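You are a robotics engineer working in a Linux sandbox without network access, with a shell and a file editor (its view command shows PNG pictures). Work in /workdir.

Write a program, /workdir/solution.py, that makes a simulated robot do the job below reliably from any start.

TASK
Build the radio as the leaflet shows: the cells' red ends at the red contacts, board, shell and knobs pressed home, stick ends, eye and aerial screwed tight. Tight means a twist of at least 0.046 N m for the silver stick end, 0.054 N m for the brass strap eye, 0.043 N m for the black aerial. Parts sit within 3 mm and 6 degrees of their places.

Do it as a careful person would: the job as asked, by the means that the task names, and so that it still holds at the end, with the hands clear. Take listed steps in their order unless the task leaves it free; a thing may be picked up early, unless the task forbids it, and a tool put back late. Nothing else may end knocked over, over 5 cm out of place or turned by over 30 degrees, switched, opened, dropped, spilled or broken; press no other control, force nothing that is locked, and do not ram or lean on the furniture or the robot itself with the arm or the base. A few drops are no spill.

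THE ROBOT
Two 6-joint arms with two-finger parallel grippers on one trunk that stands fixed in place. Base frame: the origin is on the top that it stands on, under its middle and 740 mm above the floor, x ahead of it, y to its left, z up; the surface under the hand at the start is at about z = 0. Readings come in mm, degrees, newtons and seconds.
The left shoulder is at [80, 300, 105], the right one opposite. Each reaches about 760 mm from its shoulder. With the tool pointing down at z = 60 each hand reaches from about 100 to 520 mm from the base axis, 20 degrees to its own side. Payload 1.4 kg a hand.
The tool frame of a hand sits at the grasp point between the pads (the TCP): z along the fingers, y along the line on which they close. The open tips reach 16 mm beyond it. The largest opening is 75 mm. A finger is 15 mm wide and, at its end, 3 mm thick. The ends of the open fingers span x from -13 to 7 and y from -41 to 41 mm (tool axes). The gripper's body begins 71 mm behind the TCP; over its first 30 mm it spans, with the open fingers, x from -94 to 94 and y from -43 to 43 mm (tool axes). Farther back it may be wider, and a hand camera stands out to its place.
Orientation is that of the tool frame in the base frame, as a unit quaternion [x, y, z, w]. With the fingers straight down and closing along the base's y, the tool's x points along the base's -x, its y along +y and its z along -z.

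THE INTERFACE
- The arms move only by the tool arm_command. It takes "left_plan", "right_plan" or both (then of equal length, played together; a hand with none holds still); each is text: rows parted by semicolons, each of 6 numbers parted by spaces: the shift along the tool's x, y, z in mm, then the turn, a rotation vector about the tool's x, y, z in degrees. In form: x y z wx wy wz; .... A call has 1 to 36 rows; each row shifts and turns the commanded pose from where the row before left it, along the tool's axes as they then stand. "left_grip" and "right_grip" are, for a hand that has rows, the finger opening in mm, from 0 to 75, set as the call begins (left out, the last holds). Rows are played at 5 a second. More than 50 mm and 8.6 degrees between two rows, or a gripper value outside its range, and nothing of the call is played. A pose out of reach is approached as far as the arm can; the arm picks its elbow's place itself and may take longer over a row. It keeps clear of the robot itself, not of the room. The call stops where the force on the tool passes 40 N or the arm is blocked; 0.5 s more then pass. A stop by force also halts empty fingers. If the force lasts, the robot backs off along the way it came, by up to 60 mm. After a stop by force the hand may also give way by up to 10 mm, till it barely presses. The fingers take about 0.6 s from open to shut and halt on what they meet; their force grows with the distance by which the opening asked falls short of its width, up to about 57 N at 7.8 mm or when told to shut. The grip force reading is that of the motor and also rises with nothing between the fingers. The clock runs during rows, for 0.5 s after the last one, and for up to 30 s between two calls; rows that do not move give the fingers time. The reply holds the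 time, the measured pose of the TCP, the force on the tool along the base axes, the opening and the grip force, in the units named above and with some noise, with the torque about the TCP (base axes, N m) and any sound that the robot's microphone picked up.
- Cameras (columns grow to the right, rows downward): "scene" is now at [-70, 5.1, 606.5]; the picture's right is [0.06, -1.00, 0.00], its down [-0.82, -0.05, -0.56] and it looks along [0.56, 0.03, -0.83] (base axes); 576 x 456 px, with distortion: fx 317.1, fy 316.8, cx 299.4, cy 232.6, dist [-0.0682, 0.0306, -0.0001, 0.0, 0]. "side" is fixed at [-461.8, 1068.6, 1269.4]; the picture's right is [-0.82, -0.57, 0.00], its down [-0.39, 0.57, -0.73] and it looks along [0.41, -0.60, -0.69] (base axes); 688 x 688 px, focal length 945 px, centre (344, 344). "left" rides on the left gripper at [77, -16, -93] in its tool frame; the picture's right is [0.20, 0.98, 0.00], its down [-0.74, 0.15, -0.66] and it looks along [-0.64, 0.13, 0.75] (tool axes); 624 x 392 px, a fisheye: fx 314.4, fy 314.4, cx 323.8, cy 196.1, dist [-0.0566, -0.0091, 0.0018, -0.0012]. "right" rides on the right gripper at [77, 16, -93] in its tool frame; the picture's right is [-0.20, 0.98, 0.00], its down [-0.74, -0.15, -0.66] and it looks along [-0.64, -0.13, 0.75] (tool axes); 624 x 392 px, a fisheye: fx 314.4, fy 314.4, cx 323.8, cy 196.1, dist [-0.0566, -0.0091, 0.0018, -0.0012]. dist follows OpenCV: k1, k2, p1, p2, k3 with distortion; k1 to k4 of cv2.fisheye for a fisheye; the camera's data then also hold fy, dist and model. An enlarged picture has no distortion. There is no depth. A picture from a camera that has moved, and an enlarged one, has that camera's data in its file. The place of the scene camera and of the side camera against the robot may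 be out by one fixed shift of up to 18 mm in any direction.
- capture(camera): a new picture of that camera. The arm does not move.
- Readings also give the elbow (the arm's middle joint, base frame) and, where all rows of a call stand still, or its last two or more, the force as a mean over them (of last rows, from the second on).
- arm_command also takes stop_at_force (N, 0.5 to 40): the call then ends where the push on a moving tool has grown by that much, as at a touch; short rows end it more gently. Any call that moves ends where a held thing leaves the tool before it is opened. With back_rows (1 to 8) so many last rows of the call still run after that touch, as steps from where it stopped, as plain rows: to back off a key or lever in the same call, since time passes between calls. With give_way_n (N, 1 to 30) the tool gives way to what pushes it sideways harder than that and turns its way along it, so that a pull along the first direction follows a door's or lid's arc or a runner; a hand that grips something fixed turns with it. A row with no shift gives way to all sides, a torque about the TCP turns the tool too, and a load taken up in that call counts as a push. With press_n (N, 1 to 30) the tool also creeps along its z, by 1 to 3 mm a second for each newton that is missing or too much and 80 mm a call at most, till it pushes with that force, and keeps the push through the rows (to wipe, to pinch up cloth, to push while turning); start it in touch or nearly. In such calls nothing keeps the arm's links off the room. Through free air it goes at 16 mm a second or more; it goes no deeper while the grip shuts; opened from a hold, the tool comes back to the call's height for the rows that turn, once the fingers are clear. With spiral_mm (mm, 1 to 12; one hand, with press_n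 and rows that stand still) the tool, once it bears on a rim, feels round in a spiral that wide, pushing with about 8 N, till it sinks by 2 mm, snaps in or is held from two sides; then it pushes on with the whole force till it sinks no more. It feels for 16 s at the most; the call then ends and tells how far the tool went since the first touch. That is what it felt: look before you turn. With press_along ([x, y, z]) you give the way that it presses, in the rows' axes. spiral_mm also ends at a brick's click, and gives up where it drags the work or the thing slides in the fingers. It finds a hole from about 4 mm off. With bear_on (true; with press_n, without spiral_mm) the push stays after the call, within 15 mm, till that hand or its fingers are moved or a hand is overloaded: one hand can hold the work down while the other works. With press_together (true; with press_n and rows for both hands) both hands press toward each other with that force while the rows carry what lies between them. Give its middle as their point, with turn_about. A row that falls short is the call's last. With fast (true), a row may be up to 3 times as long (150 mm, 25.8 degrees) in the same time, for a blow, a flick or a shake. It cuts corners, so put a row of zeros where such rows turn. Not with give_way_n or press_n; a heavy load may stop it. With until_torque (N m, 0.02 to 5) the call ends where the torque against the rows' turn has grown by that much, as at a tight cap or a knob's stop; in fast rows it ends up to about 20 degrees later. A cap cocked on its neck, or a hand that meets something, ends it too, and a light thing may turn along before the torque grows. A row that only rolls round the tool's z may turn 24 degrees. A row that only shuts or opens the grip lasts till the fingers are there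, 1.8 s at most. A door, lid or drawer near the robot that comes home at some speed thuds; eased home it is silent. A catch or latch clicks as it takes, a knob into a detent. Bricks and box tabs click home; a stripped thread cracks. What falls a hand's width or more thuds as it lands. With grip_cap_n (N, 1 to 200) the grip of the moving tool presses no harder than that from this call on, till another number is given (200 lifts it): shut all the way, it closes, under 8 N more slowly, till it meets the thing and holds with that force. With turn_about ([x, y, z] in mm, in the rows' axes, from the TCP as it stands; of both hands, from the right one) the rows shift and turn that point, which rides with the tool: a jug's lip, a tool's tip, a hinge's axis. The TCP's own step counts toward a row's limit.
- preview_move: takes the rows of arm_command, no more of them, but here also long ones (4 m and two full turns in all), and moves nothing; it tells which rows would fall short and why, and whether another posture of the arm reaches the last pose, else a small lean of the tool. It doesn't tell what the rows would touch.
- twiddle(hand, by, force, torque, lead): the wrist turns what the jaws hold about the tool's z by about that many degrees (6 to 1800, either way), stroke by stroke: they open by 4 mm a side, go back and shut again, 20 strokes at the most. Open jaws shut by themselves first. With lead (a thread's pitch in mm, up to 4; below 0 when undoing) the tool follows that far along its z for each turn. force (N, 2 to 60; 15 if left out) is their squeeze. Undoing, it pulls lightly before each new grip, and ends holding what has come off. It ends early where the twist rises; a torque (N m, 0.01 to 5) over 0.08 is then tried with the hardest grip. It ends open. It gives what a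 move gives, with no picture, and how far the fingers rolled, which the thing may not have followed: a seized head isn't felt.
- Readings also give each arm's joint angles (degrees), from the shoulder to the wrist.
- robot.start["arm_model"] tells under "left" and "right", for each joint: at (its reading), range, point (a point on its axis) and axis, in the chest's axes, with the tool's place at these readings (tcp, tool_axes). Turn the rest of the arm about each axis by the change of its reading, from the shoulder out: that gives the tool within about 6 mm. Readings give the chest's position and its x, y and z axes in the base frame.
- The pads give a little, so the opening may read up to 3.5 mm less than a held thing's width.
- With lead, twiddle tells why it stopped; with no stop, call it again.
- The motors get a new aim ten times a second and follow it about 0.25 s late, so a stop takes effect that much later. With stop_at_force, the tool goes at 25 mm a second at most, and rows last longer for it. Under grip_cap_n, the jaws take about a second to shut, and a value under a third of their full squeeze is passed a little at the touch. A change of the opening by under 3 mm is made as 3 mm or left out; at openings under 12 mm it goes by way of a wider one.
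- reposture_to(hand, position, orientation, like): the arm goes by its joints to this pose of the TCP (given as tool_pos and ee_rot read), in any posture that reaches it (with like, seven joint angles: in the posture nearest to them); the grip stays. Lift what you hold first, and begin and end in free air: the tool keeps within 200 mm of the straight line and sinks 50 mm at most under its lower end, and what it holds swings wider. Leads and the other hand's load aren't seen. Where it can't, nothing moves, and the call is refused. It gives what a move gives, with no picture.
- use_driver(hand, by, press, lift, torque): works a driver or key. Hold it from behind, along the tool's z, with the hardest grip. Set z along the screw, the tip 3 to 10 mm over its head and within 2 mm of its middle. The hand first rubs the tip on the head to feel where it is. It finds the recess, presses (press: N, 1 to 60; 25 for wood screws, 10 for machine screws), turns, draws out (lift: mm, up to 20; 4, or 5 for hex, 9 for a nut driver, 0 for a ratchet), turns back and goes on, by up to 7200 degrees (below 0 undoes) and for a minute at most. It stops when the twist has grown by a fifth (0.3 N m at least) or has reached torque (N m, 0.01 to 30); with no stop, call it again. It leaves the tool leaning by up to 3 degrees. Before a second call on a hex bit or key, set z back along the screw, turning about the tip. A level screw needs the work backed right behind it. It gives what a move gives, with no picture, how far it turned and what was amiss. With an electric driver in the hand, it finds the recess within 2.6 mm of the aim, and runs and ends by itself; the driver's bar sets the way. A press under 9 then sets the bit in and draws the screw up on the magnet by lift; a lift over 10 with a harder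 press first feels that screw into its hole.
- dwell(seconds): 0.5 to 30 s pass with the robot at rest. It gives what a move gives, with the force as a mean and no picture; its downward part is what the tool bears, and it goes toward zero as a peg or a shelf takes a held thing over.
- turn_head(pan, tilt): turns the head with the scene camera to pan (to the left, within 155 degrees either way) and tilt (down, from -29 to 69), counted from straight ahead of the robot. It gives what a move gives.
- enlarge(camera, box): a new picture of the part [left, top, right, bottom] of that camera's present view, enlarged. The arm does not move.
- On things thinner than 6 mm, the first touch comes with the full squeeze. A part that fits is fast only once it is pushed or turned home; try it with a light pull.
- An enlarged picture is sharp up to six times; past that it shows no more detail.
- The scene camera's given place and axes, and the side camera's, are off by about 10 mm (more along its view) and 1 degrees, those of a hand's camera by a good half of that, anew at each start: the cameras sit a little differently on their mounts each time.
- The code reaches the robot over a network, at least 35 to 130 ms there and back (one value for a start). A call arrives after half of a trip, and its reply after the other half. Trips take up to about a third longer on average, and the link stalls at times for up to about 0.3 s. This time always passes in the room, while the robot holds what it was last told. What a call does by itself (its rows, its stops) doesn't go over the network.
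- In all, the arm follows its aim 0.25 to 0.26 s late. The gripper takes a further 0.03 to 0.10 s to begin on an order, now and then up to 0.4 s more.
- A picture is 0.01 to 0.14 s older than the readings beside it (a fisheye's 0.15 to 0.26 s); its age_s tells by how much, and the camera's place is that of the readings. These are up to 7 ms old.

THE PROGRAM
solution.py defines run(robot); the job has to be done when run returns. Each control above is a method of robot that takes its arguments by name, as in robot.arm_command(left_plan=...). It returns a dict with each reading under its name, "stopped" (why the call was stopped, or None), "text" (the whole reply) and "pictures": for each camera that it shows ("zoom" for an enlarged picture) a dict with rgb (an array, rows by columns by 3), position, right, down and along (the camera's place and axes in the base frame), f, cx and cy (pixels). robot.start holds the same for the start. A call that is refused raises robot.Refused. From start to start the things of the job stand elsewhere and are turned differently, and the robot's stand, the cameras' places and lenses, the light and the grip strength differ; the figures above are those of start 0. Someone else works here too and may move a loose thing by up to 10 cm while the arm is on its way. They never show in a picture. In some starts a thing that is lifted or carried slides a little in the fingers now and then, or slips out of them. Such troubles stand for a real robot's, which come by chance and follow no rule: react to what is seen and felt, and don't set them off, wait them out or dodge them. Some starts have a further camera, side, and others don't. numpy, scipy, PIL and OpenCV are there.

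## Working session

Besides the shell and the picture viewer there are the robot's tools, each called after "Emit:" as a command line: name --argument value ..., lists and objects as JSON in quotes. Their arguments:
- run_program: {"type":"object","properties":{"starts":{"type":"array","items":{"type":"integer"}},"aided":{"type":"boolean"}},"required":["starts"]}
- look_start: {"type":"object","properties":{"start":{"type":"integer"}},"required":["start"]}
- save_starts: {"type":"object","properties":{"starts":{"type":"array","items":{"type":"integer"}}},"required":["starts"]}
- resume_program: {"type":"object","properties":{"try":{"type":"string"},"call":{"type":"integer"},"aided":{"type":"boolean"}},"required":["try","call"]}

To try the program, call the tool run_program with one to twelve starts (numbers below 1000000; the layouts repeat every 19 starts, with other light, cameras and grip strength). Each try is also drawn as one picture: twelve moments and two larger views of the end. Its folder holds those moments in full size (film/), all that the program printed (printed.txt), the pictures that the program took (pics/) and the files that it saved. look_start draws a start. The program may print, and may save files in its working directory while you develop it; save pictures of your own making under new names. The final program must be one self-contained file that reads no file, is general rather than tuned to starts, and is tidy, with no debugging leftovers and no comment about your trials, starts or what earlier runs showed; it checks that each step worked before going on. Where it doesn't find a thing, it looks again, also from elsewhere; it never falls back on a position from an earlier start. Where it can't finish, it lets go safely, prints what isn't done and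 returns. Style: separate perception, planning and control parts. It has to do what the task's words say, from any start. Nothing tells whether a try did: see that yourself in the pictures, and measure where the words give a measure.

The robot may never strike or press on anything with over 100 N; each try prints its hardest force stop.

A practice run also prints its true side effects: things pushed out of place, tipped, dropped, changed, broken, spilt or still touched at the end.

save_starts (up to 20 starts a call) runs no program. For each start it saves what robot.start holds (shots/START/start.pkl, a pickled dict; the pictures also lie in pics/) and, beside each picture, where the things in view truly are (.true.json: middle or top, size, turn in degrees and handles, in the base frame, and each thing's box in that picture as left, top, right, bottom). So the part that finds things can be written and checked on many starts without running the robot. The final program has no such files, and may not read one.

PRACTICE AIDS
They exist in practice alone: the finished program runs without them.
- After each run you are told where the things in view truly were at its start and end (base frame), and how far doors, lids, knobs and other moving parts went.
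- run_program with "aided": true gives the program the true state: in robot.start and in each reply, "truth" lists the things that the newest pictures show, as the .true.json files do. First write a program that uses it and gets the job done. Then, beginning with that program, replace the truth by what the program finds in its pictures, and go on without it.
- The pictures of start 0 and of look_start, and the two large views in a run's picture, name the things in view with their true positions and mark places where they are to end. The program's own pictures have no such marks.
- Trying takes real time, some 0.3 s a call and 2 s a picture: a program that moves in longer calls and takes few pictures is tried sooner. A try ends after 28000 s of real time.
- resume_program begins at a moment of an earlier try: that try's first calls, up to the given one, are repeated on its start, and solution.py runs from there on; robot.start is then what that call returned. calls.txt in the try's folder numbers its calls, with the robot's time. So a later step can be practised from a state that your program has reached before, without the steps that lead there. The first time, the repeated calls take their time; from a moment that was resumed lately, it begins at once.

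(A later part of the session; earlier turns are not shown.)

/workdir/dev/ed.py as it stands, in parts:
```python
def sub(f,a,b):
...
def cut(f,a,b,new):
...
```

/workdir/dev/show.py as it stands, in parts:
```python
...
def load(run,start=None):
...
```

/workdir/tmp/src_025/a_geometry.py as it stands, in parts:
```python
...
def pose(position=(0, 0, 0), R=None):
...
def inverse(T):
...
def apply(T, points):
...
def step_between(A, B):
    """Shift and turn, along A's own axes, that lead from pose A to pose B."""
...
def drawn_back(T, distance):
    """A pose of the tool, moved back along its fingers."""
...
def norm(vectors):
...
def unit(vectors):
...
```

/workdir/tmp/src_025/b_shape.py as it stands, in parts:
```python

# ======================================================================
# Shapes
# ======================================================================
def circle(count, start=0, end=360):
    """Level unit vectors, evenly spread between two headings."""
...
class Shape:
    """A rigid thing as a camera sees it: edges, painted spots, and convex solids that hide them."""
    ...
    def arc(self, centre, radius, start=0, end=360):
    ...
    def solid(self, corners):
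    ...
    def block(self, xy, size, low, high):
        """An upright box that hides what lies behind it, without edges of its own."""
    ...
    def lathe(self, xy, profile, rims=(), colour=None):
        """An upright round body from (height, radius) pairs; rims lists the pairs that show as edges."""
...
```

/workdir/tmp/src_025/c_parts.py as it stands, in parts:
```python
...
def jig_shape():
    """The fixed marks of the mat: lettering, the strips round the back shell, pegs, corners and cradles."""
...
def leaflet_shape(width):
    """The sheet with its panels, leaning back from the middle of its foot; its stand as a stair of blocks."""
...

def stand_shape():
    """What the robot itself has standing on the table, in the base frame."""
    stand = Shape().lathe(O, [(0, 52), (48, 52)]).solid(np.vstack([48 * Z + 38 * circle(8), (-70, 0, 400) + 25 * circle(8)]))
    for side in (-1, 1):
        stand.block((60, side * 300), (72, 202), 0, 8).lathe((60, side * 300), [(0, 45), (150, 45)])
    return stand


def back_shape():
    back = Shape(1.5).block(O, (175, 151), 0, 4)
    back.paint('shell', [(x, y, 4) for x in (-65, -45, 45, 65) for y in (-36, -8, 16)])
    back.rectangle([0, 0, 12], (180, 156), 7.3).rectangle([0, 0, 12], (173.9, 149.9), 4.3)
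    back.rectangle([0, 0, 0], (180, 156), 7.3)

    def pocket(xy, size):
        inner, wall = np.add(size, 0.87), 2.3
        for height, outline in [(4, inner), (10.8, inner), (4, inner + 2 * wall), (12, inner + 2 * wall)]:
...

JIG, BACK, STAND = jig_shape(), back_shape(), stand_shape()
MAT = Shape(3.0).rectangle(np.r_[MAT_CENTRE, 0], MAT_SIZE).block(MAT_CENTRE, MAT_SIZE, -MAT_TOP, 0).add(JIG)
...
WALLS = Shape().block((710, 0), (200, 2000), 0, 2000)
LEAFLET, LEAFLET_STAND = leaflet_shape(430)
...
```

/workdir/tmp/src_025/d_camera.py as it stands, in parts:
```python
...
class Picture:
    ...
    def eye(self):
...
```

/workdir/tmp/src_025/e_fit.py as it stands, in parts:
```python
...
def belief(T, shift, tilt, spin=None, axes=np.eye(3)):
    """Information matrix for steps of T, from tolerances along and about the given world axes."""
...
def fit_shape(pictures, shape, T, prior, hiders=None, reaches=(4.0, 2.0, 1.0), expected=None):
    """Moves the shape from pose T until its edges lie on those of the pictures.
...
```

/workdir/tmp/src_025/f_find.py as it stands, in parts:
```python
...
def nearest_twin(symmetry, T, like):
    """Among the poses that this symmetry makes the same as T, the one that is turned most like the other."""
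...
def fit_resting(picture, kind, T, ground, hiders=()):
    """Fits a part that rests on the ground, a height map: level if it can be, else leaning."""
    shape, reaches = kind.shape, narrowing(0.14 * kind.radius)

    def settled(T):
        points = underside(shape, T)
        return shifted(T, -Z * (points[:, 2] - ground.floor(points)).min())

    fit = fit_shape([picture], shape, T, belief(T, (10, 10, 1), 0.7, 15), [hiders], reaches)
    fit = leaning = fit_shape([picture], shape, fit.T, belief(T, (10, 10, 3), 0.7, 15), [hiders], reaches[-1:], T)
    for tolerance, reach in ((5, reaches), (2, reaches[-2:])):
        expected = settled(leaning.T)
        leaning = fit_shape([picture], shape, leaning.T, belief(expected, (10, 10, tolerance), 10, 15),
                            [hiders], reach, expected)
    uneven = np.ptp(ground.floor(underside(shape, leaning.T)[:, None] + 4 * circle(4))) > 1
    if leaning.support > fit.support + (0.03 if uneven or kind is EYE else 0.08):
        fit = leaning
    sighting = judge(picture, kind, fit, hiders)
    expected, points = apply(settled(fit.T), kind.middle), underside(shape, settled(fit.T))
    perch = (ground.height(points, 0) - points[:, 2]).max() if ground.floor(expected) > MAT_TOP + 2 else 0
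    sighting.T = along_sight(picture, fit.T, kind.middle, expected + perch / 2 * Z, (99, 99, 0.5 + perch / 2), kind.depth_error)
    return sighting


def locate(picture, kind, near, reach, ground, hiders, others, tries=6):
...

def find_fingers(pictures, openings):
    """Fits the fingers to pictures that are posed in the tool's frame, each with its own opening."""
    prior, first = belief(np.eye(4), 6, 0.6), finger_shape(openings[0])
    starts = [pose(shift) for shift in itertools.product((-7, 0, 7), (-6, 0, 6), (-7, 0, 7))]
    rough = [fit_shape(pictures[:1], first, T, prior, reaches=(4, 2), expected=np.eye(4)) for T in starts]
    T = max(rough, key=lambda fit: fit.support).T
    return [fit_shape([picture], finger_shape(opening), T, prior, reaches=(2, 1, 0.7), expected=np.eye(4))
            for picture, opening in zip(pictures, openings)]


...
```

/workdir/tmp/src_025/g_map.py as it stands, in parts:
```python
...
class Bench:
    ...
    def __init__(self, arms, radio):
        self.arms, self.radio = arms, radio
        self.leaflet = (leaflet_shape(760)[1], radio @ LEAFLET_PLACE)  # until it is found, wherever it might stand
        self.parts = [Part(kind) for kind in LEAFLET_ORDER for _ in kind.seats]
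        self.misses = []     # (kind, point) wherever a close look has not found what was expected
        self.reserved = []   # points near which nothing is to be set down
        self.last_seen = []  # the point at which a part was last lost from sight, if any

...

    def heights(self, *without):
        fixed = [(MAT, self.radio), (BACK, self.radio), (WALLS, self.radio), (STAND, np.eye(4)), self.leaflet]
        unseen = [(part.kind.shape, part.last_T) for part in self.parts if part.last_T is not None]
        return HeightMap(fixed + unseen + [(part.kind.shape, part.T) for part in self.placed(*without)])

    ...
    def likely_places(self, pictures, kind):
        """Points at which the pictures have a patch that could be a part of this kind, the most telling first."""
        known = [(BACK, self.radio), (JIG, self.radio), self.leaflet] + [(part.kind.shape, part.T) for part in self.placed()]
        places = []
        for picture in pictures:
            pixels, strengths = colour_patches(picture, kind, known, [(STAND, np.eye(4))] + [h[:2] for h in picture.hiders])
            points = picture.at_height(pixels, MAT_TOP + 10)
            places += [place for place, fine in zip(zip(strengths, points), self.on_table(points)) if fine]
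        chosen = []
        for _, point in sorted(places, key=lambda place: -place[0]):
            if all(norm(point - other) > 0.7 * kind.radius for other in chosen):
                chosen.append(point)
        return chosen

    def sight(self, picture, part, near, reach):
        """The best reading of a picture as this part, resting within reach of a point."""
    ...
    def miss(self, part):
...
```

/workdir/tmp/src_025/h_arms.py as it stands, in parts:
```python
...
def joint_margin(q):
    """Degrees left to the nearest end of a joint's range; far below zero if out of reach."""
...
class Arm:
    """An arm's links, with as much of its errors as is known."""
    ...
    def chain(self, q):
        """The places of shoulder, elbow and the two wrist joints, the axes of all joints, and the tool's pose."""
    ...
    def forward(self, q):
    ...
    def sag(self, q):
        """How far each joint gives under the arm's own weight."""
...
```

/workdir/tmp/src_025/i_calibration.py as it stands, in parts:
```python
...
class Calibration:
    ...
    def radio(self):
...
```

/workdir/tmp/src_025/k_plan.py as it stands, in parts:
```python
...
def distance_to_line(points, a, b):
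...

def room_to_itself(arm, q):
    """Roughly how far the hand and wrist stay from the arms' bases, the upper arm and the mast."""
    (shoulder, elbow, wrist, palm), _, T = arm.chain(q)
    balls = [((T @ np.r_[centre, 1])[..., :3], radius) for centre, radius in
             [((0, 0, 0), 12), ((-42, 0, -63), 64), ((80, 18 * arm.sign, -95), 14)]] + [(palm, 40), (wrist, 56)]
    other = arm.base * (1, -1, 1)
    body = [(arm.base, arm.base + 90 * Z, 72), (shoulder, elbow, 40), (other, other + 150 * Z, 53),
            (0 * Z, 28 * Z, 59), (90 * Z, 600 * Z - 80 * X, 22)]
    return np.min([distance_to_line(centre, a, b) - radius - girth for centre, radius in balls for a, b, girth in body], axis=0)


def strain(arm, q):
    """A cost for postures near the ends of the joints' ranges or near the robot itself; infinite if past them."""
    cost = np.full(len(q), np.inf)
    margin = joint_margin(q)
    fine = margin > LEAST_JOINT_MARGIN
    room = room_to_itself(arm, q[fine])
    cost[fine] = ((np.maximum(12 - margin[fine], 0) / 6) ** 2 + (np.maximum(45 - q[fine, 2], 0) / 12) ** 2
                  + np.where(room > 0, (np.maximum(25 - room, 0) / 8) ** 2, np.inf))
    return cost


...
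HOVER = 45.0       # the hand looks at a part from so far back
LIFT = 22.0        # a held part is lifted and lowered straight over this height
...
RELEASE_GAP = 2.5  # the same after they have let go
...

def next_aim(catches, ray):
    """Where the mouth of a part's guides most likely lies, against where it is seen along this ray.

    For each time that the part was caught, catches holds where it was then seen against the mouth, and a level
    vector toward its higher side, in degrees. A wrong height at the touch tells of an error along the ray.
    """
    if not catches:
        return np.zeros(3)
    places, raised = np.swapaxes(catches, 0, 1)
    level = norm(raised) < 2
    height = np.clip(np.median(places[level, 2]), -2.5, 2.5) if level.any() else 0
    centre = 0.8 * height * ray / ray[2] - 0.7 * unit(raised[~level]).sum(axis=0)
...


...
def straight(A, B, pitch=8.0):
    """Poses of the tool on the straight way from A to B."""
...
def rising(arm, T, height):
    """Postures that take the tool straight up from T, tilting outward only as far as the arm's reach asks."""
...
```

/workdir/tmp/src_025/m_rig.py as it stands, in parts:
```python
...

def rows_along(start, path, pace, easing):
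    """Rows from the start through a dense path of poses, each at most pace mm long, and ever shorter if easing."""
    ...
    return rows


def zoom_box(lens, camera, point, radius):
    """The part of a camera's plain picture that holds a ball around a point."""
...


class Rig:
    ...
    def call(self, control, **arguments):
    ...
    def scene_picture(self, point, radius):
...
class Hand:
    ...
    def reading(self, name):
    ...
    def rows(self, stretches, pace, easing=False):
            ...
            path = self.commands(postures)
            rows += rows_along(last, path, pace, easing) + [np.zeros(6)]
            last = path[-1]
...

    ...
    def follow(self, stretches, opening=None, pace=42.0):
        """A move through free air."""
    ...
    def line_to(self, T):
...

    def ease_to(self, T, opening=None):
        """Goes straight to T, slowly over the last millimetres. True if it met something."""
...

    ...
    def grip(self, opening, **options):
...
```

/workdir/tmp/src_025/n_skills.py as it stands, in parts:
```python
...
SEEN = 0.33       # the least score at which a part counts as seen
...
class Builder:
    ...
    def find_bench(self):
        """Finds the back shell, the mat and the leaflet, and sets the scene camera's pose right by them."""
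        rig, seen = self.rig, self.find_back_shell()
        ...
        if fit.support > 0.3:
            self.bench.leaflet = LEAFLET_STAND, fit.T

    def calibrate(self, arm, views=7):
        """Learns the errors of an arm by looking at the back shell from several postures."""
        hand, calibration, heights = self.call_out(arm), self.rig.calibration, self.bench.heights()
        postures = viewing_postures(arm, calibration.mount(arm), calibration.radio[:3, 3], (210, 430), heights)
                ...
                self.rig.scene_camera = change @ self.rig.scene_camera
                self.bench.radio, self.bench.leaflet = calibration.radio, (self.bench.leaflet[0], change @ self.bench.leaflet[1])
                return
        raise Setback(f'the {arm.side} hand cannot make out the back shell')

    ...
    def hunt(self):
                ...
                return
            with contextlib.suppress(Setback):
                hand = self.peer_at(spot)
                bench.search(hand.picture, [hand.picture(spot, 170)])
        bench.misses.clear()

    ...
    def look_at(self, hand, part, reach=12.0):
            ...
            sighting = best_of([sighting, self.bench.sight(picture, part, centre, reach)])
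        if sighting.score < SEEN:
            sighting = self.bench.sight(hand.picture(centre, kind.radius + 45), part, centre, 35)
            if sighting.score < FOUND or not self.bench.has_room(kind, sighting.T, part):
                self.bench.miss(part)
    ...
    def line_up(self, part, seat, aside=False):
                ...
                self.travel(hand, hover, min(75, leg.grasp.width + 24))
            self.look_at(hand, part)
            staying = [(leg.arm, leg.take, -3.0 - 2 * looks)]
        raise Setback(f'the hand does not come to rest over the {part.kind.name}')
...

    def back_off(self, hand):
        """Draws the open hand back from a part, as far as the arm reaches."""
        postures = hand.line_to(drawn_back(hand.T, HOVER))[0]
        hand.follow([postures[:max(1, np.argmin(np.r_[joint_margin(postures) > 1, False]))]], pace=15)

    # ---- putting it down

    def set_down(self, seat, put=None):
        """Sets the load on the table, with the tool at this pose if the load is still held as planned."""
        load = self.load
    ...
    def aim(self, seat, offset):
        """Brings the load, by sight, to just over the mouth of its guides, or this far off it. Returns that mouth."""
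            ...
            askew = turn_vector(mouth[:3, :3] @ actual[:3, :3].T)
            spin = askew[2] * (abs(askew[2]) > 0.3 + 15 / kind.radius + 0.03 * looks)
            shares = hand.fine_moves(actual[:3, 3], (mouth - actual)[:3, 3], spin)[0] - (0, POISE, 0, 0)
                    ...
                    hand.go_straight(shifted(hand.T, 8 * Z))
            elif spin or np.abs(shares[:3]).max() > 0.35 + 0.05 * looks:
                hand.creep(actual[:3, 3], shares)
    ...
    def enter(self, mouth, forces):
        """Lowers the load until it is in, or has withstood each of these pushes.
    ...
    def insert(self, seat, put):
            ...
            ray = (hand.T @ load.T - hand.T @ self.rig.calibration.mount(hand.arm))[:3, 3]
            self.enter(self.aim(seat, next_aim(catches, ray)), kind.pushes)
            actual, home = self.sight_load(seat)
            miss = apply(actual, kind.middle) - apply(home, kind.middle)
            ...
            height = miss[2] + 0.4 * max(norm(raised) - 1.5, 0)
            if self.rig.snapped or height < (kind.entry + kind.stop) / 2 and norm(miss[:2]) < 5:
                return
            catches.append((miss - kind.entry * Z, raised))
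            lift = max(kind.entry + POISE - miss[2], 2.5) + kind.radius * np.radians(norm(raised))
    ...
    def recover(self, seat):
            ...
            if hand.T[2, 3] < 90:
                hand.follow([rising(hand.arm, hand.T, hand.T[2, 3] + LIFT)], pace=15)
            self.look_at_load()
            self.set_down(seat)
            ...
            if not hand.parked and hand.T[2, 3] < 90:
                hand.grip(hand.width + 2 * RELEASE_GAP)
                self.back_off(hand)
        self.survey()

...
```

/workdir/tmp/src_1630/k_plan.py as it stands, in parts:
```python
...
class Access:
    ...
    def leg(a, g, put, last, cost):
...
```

```bash
cd /workdir; export PYTHONPATH=$PYTHONPATH:/workdir/dev OMP_NUM_THREADS=1; cat > tmp/a2.py <<'E'
exec(open('/workdir/dev/lib.py').read())
R=[]
for run in ('024_start4','026_start101'):
    R+=[(s,q,'body' in t) for name,s,q,w,t in pickle.load(open(f'runs/{run}/prev.pkl','rb')) if 'body' in t or 'short' not in t]
C=[r for r in pickle.load(open('runs/026_start101/prev.pkl','rb')) if r[0]=='cell']; print([(r[1][0],'short' not in r[4],round(float(room_to_itself(Arm(r[1]),r[2])))) for r in C[::2]])
room=np.array([room_to_itself(Arm(s),q) for s,q,b in R]); bad=np.array([b for s,q,b in R]); k=room>4
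print(len(R),bad.sum(),(bad&k).sum(),(~bad&k).sum())
T=np.array([Arm(s).forward(q) for s,q,b in R]); sg=np.array([Arm(s).sign for s,q,b in R]); res=[]
def at(p): return (T@np.c_[np.ones(len(T))*p[0],p[1]*sg,np.ones(len(T))*p[2],np.ones(len(T))][...,None])[:,:3,0]*np.c_[sg*0+1,-sg,sg*0+1]
for p in itertools.product((50,65,80,95),(0,18,36),(-130,-110,-95,-80,-60)):
    P=at(p)
    for y0,x0,z0 in itertools.product((190,205,220,235,250),(45,60,75),(-10,4,20)):
        d=distance_to_line(P,np.array([x0,y0,z0]),np.array([x0,600-y0,z0])); r=np.sort(d[bad&k])[-2]; res.append((((d<r)&k&~bad).sum(),p,x0,y0,z0,round(r),round(d[bad&k].max())))
for r in sorted(res)[:8]: print(r)
print([r for r in sorted(res) if r[1]==(80,18,-95)][:3])
for p in [(0,0,0),(-42,0,-63)]:
    d=distance_to_line(at(p),np.array([60,205,4]),np.array([60,395,4])); print(p,np.sort(d[~bad])[:8])
E
python tmp/a2.py | cut -c1-600
```

```text
[('l', True, 5), ('l', False, -2), ('l', True, 0), ('l', False, -1), ('l', True, 2), ('l', False, 1), ('l', True, 3), ('l', True, 5), ('l', True, 5), ('l', False, -2), ('l', True, 0), ('l', False, -1), ('l', False, -1), ('l', True, -8), ('l', True, 2), ('l', True, 7), ('l', False, 1), ('l', True, 2), ('l', True, 3), ('l', True, 1), ('l', True, 5), ('l', False, -1), ('l', True, -8), ('l', True, 7), ('l', True, 2), ('l', True, 1), ('r', False, -10), ('r', False, -10)]
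752 149 17 445
(np.int64(12), (95, 18, -95), 60, 220, 4, 67, 163)
(np.int64(12), (95, 18, -80), 60, 220, -10, 76, 165)
(np.int64(13), (95, 18, -110), 45, 235, -10, 91, 193)
(np.int64(13), (95, 18, -95), 45, 250, -10, 99, 182)
(np.int64(13), (95, 18, -95), 60, 220, -10, 77, 176)
(np.int64(13), (95, 18, -95), 60, 220, 20, 61, 148)
(np.int64(14), (65, 18, -95), 75, 220, 4, 87, 141)
(np.int64(14), (80, 18, -110), 60, 235, 4, 88, 166)
[(np.int64(14), (80, 18, -95), 60, 235, -10, 97, 168), (np.int64(15), (80, 18, -95), 45, 235, -10, 104, 174), (np.int64(15), (80, 18, -95), 60, 220, -10, 90, 168)]
(0, 0, 0) [73.11 73.26 74.66 75.74 76.25 76.78 77.08 77.4 ]
(-42, 0, -63) [ 87.49  88.43 105.97 107.26 107.35 109.18 109.36 109.68]
```

```bash
cd /workdir; export PYTHONPATH=$PYTHONPATH:/workdir/dev OMP_NUM_THREADS=1; cat > tmp/e1.py <<'E'
from ed import *
# ---- the robot's own things on the table
cut('c_','def stand_shape():','def back_shape():','''def mast_shape():
    """The mast of the scene camera; its edge is the rim of its round foot."""
    mast = Shape(2.0).arc(45 * Z, 50, -120, 120)
    for low, high, radius in ((0, 57, 51), (57, 85, 33)):
        mast.solid(np.vstack([z * Z + radius * circle(16) for z in (low, high)]))
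    return mast.solid(np.vstack([85 * Z + 22 * circle(8), (-50, 0, 400) + 22 * circle(8)]))


''')
sub('c_',"JIG, BACK, STAND = jig_shape(), back_shape(), stand_shape()","JIG, BACK, MAST = jig_shape(), back_shape(), mast_shape()\nARM_FOOT = Shape().block(O, (72, 202), 0, 8).lathe(O, [(0, 45), (150, 45)])")
sub('g_',"        self.leaflet = (leaflet_shape(760)","        self.mast = np.eye(4)\n        self.leaflet = (leaflet_shape(760)")
sub('g_',"    def heights(self, *without):\n        fixed = [(MAT, self.radio), (BACK, self.radio), (WALLS, self.radio), (STAND, np.eye(4)), self.leaflet]",
'''    def move_frame(self, change):
        """Moves the fixed things, all of which were placed by the radio."""
        self.radio, self.mast = change @ self.radio, change @ self.mast
        self.leaflet = self.leaflet[0], change @ self.leaflet[1]

    def stand(self):
        """What the robot itself has standing on the table."""
        return [(MAST, self.mast)] + [(ARM_FOOT, pose(arm.base * (1, 1, 0))) for arm in self.arms]

    def heights(self, *without):
        fixed = [(MAT, self.radio), (BACK, self.radio), (WALLS, self.radio), self.leaflet, *self.stand()]''')
sub('g_',"[(STAND, np.eye(4))] + [h[:2]","self.stand() + [h[:2]")
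sub('g_',"        return sighting\n\n    def confirm","        sighting.score *= norm(apply(sighting.T, kind.middle) - near) < reach + kind.radius + 30\n        return sighting\n\n    def confirm")
sub('f_',"def find_fingers(pictures, openings):",'''def find_mast(picture):
    starts = [pose((x, y, 0)) for x, y in itertools.product(range(-36, 37, 6), range(-24, 25, 6))]
    rim = Shape(2.0)
    rim.edges = MAST.edges
    fits = [fit_shape([picture], rim, T, belief(T, (10, 10, 0.5), 0.1, 0.1), reaches=(4, 2)) for T in starts]
    return max(fits, key=lambda fit: fit.support)


def find_fingers(pictures, openings):''')
sub('n_','''            self.bench.leaflet = LEAFLET_STAND, fit.T
''','''            self.bench.leaflet = LEAFLET_STAND, fit.T
        fit = find_mast(rig.scene_picture(45 * Z, 110))
        if fit.support > 0.4:
            self.bench.mast = fit.T
''')
sub('n_','Finds the back shell, the mat and the leaflet, and','Finds the back shell, the mat, the leaflet and the mast, and')
sub('n_',"                self.bench.radio, self.bench.leaflet = calibration.radio, (self.bench.leaflet[0], change @ self.bench.leaflet[1])\n                return\n","                return self.bench.move_frame(change)\n")
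# ---- the guard
cut('k_','def room_to_itself(arm, q):','def strain(','''def room_to_itself(arm, q):
    """Roughly the room that the robot, by its own readings, has between the hand and the arms' feet, upper arm and mast."""
    ideal = Arm(arm.side)
    (shoulder, elbow, wrist, palm), _, T = ideal.chain(q - arm.sag(q))
    tips, housing, camera = ((T @ np.r_[point, 1])[..., :3] for point in [(0, 0, 0), (-42, 0, -63), (80, 18 * arm.sign, -95)])
    own, other = ideal.base, ideal.base * (1, -1, 1)
    balls = [(tips, 12), (housing, 64), (camera, 14), (palm, 40), (wrist, 56)]
    body = [(own, own + 90 * Z, 72), (shoulder, elbow, 40), (other, other + 150 * Z, 53),
            (0 * Z, 28 * Z, 59), (90 * Z, 600 * Z - 80 * X, 22)]
    pairs = [*itertools.product(balls, body), ((camera, 14), (own - (0, 65, 10), own + (0, 65, -10), 83))]
    return np.min([distance_to_line(centre, a, b) - radius - girth for (centre, radius), (a, b, girth) in pairs], axis=0)


''')
sub('k_',"(np.maximum(45 - q[fine, 2], 0) / 12) ** 2","(np.maximum(55 - q[fine, 2], 0) / 10) ** 2")
# ---- catches
cut('k_','def next_aim(catches, ray):','# ======================================================================\n# Planning: paths','''def has_entered(kind, height, catches):
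    """Is a part that has been pushed down to this height over its seat inside its guides?

    A thread's lead-in is so short that a height in doubt counts only against one at which the part was caught.
    """
    if kind.fastening != 'screw':
        return height < (kind.entry + kind.stop) / 2
    return height < kind.stop + 0.7 or any(abs(place[2] + kind.stop - height) < 1.6 for _, place, _ in catches)


def next_aim(kind, catches, ray):
    """Where the mouth of a part's guides most likely lies, against where it is seen along this ray.

    For each time that the part seemed caught, catches holds where it was aimed and where it was then seen, both
    against the mouth, and a level vector toward its higher side, in degrees. A held part tends to look farther
    off than it is, and a wrong height at the touch tells by how much.
    """
    ahead = unit(ray * (1, 1, 0))
    if not catches:
        return 0.7 * ahead
    aims, places, raised = np.swapaxes(catches, 0, 1)
    if kind.fastening == 'screw' and np.ptp(places[:, 2]) > 3.4:
        return np.r_[places[places[:, 2].argmin(), :2], places[:, 2].max()]
    level = norm(raised) < 2.5
    height = np.clip(np.median(places[level, 2]), -3, 3) if level.any() else 0
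    centre = 0.3 * ahead + 0.8 * height * ray / ray[2] - 0.7 * unit(raised[~level]).sum(axis=0)
    grid = centre + [(x, y, 0) for x, y in itertools.product(np.arange(-3, 3.1, 0.25), repeat=2)]
    chances = (1 + (norm(grid - centre) / 1.3) ** 2) ** -3
    for place in [*aims, *places]:
        chances *= 1 - 0.75 * np.exp(-(norm((grid - place)[:, :2]) / 0.9) ** 4)
    return grid[((norm(grid[:, None] - grid) < 0.8) @ chances).argmax()]


''')
sub('n_',"            self.enter(self.aim(seat, next_aim(catches, ray)), kind.pushes)\n","            offset = next_aim(kind, catches, ray)\n            self.enter(self.aim(seat, offset), kind.pushes)\n")
sub('n_',"height < (kind.entry + kind.stop) / 2 and norm(miss[:2]) < 5:","has_entered(kind, height, catches) and norm(miss[:2]) < 5:")
sub('n_',"catches.append((miss - kind.entry * Z, raised))","catches.append((offset, miss - kind.entry * Z, raised))")
sub('n_',"0.3 + 15 / kind.radius + 0.03 * looks)","0.3 + 15 / kind.radius + looks ** 2 / 150)")
sub('n_',"> 0.35 + 0.05 * looks:","> 0.4 + looks ** 2 / 100:")
# ---- lining up
sub('n_','''            self.look_at(hand, part)
            staying = [''','''            planned = part.T
            self.look_at(hand, part)
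            take = nearest_twin(part.kind.spins, part.T, planned) @ inverse(planned) @ leg.take
            change = step_between(leg.take, take)
            if looks > 1 and norm(change[:3]) < 2 and norm(change[3:]) < 3:
                return replace(leg, take=take)
            staying = [''')
sub('n_',"        if sighting.score < SEEN:\n            sighting = self.bench.sight(hand","        if sighting.score < SEEN:\n            self.rig.call('dwell', seconds=1)\n            sighting = self.bench.sight(hand")
# ---- backing off
cut('n_','    def back_off(self, hand):','    # ---- putting it down','''    def back_off(self, hand):
        """Draws the open hand back from a part as far as the arm reaches, or else lifts it."""
        postures = hand.line_to(drawn_back(hand.T, HOVER))[0]
        try:
            hand.follow([postures[:max(1, np.argmin(np.r_[joint_margin(postures) > 1, False]))]], pace=15)
        except Setback:
            hand.rise(LIFT)

''')
sub('n_',"                hand.follow([rising(hand.arm, hand.T, hand.T[2, 3] + LIFT)], pace=15)\n","                with contextlib.suppress(Setback):\n                    hand.rise(LIFT)\n")
sub('n_','''                hand.grip(hand.width + 2 * RELEASE_GAP)
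                self.back_off(hand)
''','''                if hand.reading('gripper_force') > 10:
                    hand.grip(hand.width + 2 * RELEASE_GAP)
                with contextlib.suppress(Setback):
                    self.back_off(hand)
''')
sub('m_',"    def ease_to(self, T, opening=None):",'''    def rise(self, height):
        self.follow([rising(self.arm, self.T, self.T[2, 3] + height)], pace=15)

    def ease_to(self, T, opening=None):''')
# ---- gentle joints
cut('m_','def rows_along(start, path, pace, easing):','def zoom_box(','''def rows_along(start, path, postures, pace, easing):
    """Rows from the start through a dense path of poses, which the arm has in these postures.

    Each is at most pace mm long, ever shorter if easing, and bends no joint faster than it follows.
    """
    rows, last, posture = [], start, postures[0]
    for k, T in enumerate(path):
        ahead = min(k + 1, len(path) - 1)
        step, bend = step_between(last, path[ahead]), np.abs(postures[ahead] - posture)[1:4].max()
        longest = min(pace, 1 + 0.4 * norm(path[-1][:3, 3] - last[:3, 3])) if easing else pace
        if ahead == k or norm(step[:3]) > longest or norm(step[3:]) > 8.3 or bend > 6.5:
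            for U in straight(last, T, 45)[1:] if norm(step_between(last, T)[3:]) > 8.5 else [T]:
                rows.append(step_between(last, U))
                last, posture = U, postures[k]
    return rows


''')
sub('m_',"rows_along(last, path, pace, easing)","rows_along(last, path, postures, pace, easing)")
E
python tmp/e1.py; grep -n "next_aim\|next aim" dev/hooks.py | cut -c1-200; sed -n 13,42p src/b_shape.py; sed -n 27,47p src/e_fit.py
```

```text
45:@after(G,'next_aim')
47:    if c: note('next aim',r,'ray',unit(ray))
class Shape:
    """A rigid thing as a camera sees it: edges, painted spots, and convex solids that hide them."""

    SKIN = 0.25  # solids hide only what lies deeper than this behind their surface

    def __init__(self, spacing=1.0):
        self.spacing = spacing
        self.edges = np.zeros((0, 6))    # point, tangent
        self.rounds = np.zeros((0, 8))   # slices of round bodies: centre, axis, radius, taper
        self.spots = np.zeros((0, 6))    # point, normal
        self.paints = np.zeros(0, str)   # the colour of each spot
        self.solids = []                 # corner points of each convex solid
        self._planes = None

    def _fractions(self, length):
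        count = max(1, round(length / self.spacing))
        return (np.arange(count)[:, None] + 0.5) / count

    def line(self, a, b):
        a, b = np.array(a, float), np.array(b, float)
        points = a + self._fractions(norm(b - a)) * (b - a)
        self.edges = np.vstack([self.edges, np.c_[points, 0 * points + unit(b - a)]])
        return self

    def arc(self, centre, radius, start=0, end=360):
        radial = circle(max(round((end - start) / 36), round(np.radians(end - start) * radius / self.spacing)), start, end)
        self.edges = np.vstack([self.edges, np.c_[centre + radius * radial, np.cross(Z, radial)]])
        return self

    def rectangle(self, centre, size, radius=0):
class Outline:
    """The edge points of a shape that one picture can show."""

    def __init__(self, picture, shape, T, hiders=(), limit=900):
        eye = apply(inverse(T), picture.eye)
        points, tangents = shape.edges_from(eye)
        world = apply(T, points)
        keep = np.flatnonzero(picture.contains(picture.project(world), 4) & (picture.scale(world) > 0)
                              & (norm(np.cross(tangents, unit(points - eye))) > 0.25))
        stride = len(keep) // (2 * limit) + 1
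        keep = keep[::stride]
        keep = keep[~shape.hides(points[keep], eye)]
        keep = keep[~hidden(world[keep], picture.eye, hiders)]
        self.picture, self.chosen, self.points, self.tangents = picture, keep, points[keep], tangents[keep]
        self.spacing = shape.spacing * stride
        self.pixels = picture.project(world[keep])
        self.scale = picture.scale(world[keep])
        along = unit(picture.project(apply(T, self.points + 0.1 * self.tangents)) - self.pixels)
        self.normals = np.c_[-along[:, 1], along[:, 0]]
        self.found = self.strength = None
```

```bash
cd /workdir && wc -l src/*.py dev/*.py | tail -40 && cat dev/hooks.py | head -120
```

```text
   166 src/b_shape.py
   256 src/c_parts.py
    77 src/d_camera.py
   119 src/e_fit.py
   347 src/f_find.py
   194 src/g_map.py
   111 src/h_arms.py
    86 src/i_calibration.py
   520 src/k_plan.py
   238 src/m_rig.py
   606 src/n_skills.py
    76 src/o_job.py
    11 dev/aid.py
     9 dev/build.py
    23 dev/cam.py
    28 dev/e1.py
    45 dev/e2.py
    19 dev/e3.py
    33 dev/e4.py
    20 dev/e5.py
     6 dev/ed.py
    45 dev/exp_base.py
    50 dev/fake.py
    74 dev/harness.py
    85 dev/hooks.py
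    38 dev/kin.py
   113 dev/lib.py
    11 dev/lk.py
     8 dev/pics.py
    56 dev/pm.py
    11 dev/show.py
    23 dev/truth.py
    16 dev/views.py
    18 dev/x1.py
    19 dev/x2.py
    15 dev/x3.py
    36 dev/x4.py
    27 dev/x5.py
    15 dev/x6.py
  3770 total
for _n in ('find_bench','calibrate','line_up','take','set_down','insert','carry_over','aim','enter','survey','hunt','make_way','press_home','start_thread','tighten','push_down','fasten','finish','check','recover','stand_clear'):
    if hasattr(Builder,_n): traced(Builder,_n)
@after(G,'find_radio')
def _(r,pic,guess,*a): note('radio fit',round(r.support,2),step_between(guess,r.T)); shot(pic,[(BACK,r.T)],f'radio {r.support:.2f}',pic.hiders); keep('radio',pic,fit=(r.T,r.support,r.information))
@after(G,'find_fingers')
def _(r,pics,ws):
    for f,p,w in zip(r,pics,ws): note('fingers',w,round(f.support,2),step_between(np.eye(4),f.T)); shot(p,[(finger_shape(w),f.T)],f'fingers {f.support:.2f}'); keep(f'fingers{int(w)}',p,fit=(f.T,f.support,f.information),w=w)
@after(Builder,'calibrate')
def _(r,b,arm,*a):
    c=b.rig.calibration; note('cal',c.values[c._places(arm)].ravel(),'radio',c.radio[:3,3],round(heading(c.radio[:,0]),2))
    note('resid',np.array([step_between(c._expected(a,rd),seen) for a,rd,seen,_ in c.views if a is arm and rd is not None]).std(0))
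    pickle.dump(dict(mounts=[c.stated_mounts[a] for a in c.arms],rough=c.rough_radio,values=c.values,views=[(c.arms.index(v[0]),)+v[1:4] for v in c.views],),open('cal.pkl','wb'))
_pic=Hand.picture
def _p(s,*a):
    STATE['pic']=_pic(s,*a); return STATE['pic']
Hand.picture=_p
_look=Builder.look_at
def _l(b,hand,part,*a):
    T0=part.T
    try: return _look(b,hand,part,*a)
    finally:
        pic=STATE['pic']; K=part.kind; keep('look',pic,kind=K.name,T0=T0,T1=part.T)
        if part.T is None: shot(pic,[(K.shape,T0)],'LOST',pic.hiders)
        else:
            f=fit_shape([pic],K.shape,part.T,belief(part.T,.01,.01),[pic.hiders],(1,)); s=judge(pic,K,f,pic.hiders).score
            note('saw',K.name,round(s,2),apply(part.T,K.middle).round(1),'up',part.T[2,:3],'vs truth',off_truth(K,part.T)); shot(pic,[(K.shape,part.T)],f'look {s:.2f}',pic.hiders)
Builder.look_at=_l
@after(G,'fit_held')
def _(r,pic,K,T,tol):
    tool,hiders=pic.tool,pic.hiders; note('held',K.name,round(r.score,2),'moved',tool[:3,:3].T@(apply(r.T,K.middle)-apply(T,K.middle)),step_between(T,r.T)[3:],'vs truth',off_truth(K,r.T)); shot(pic,[(K.shape,r.T)],f'held {r.score:.2f}',hiders); keep('held',pic,kind=K.name,T0=T,T1=r.T)
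@after(Builder,'sight_radio')
def _(r,b,pic,point,*a):
    note('radio seen off by',apply(r@inverse(b.bench.radio),point)-point,step_between(b.bench.radio,r)[3:],'' if r is not b.bench.radio else 'NOFIT'); STATE['radio']=r
_spic=Rig.scene_picture
def _sp(s,*a):
    STATE['pic']=_spic(s,*a); return STATE['pic']
Rig.scene_picture=_sp
@after(Builder,'sight_seated')
def _(r,b,view,part):
    note('seated',part.kind.name,r[0],round(r[1],2),'seat vs truth',off_truth(part.kind,part.T)); pic=STATE['pic']; T=STATE['radio']@inverse(b.bench.radio)@part.T
    shot(pic,[(part.kind.shape,T)],f'check {r[1]:.2f}',pic.hiders); keep('check',pic,kind=part.kind.name,T1=T)
@after(Builder,'sight_load')
def _(r,b,seat):
    a,h=r; k=b.load.part.kind; note('MISS',k.name,(a-h)[:3,3],turn_vector(a[:3,:3]@h[:3,:3].T))
@after(G,'next_aim')
def _(r,c,ray):
    if c: note('next aim',r,'ray',unit(ray))
@after(Bench,'search')
def _(r,b,*a):
    note('found',[(p.kind.name,apply(p.T,p.kind.middle).round().tolist()) for p in b.placed() if not p.sure and p.seat is None],'LOST',[p.kind.name for p in b.lost()])
    for p in b.placed():
        if p.seat is None and STATE.get('surveys'): shot(STATE['builder'].rig.scene_picture(apply(p.T,p.kind.middle),p.kind.radius+30),[(p.kind.shape,p.T)],p.kind.name) if not p.sure and p.T is not STATE['known'].get(p) else 0
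    STATE['surveys']=1; STATE['known']={p:p.T for p in b.parts}
_bi=build_in
def build_in(b,kind,seat):
    note('STEP',kind.name,seat); store(b)
    try: return _bi(b,kind,seat)
    except Setback as e: note('FAILED',kind.name,e); print(STATE['n'],kind.name,seat,e); raise
    except Exception as e: note('FAILED BUG',traceback.format_exc()); print(STATE['n'],'BUG',traceback.format_exc()[-300:]); raise
_ready=get_ready
def get_ready(b):
    if G.get('SAVED'): return restore(b)
    a=[t['centre'] for t in STATE['truth'] or [] if 'aerial' in t['name']]
    _ready(b)
    if a: STATE['to_true']=pose([a[0][0]-140,a[0][1]+150,8.],rot_z(-90))@inverse(b.bench.radio)
@after(G,'plan_leg')
def _(r,part,*a):
    note('leg',r and f'{r.arm.side} slant {slant(r.grasp)} last {r.last} cost {r.cost:.1f} take {r.take[:3,3].round()} put {r.put[:3,3].round()} q {r.arm.backward(r.take).round()}')

def store(b):
    os.makedirs('state',exist_ok=True); c=b.rig.calibration
    d=dict(mounts=list(c.stated_mounts.values()),rough=c.rough_radio,values=c.values,cov=c.covariance,views=[(c.arms.index(v[0]),)+v[1:] for v in c.views],radio=b.bench.radio,
           parts=[(p.T,p.seat,p.sure,p.fast,p.turned) for p in b.bench.parts],parked=[h.parked for h in b.rig.hands.values()],to_true=STATE.get('to_true'),n=STATE['n'],readings={k:v for k,v in b.rig.readings.items() if k not in('pictures','truth')},
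           leaflet=b.bench.leaflet[1],lenses=[h.lens.__dict__ for h in b.rig.hands.values()]+[b.rig.scene_lens.__dict__],cam=b.rig.scene_camera)
    pickle.dump(d,open(f'state/{STATE["n"]:04d}.pkl','wb'))
def restore(b):
    d=pickle.loads(SAVED); c=b.rig.calibration; c.stated_mounts=dict(zip(c.arms,d['mounts'])); c.rough_radio=d['rough']; c._adopt(d['values']); c.covariance=d['cov']; c.views=[(c.arms[v[0]],)+v[1:] for v in d['views']]
    b.bench=Bench(c.arms,d['radio']); b.rig.readings=d['readings']; STATE['n']=d['n']; b.rig.scene_camera=d['cam']
    if d['to_true'] is not None: STATE['to_true']=d['to_true']
    for p,v in zip(b.bench.parts,d['parts']): p.T,p.seat,p.sure,p.fast,p.turned=v
    b.bench.leaflet=(LEAFLET_STAND,d['leaflet'])
    for h,v in zip(b.rig.hands.values(),d['parked']): h.parked=v

@after(Hand,'twist')
def _(r,*a,**k): note('twist',round(r[0]),r[1])
```

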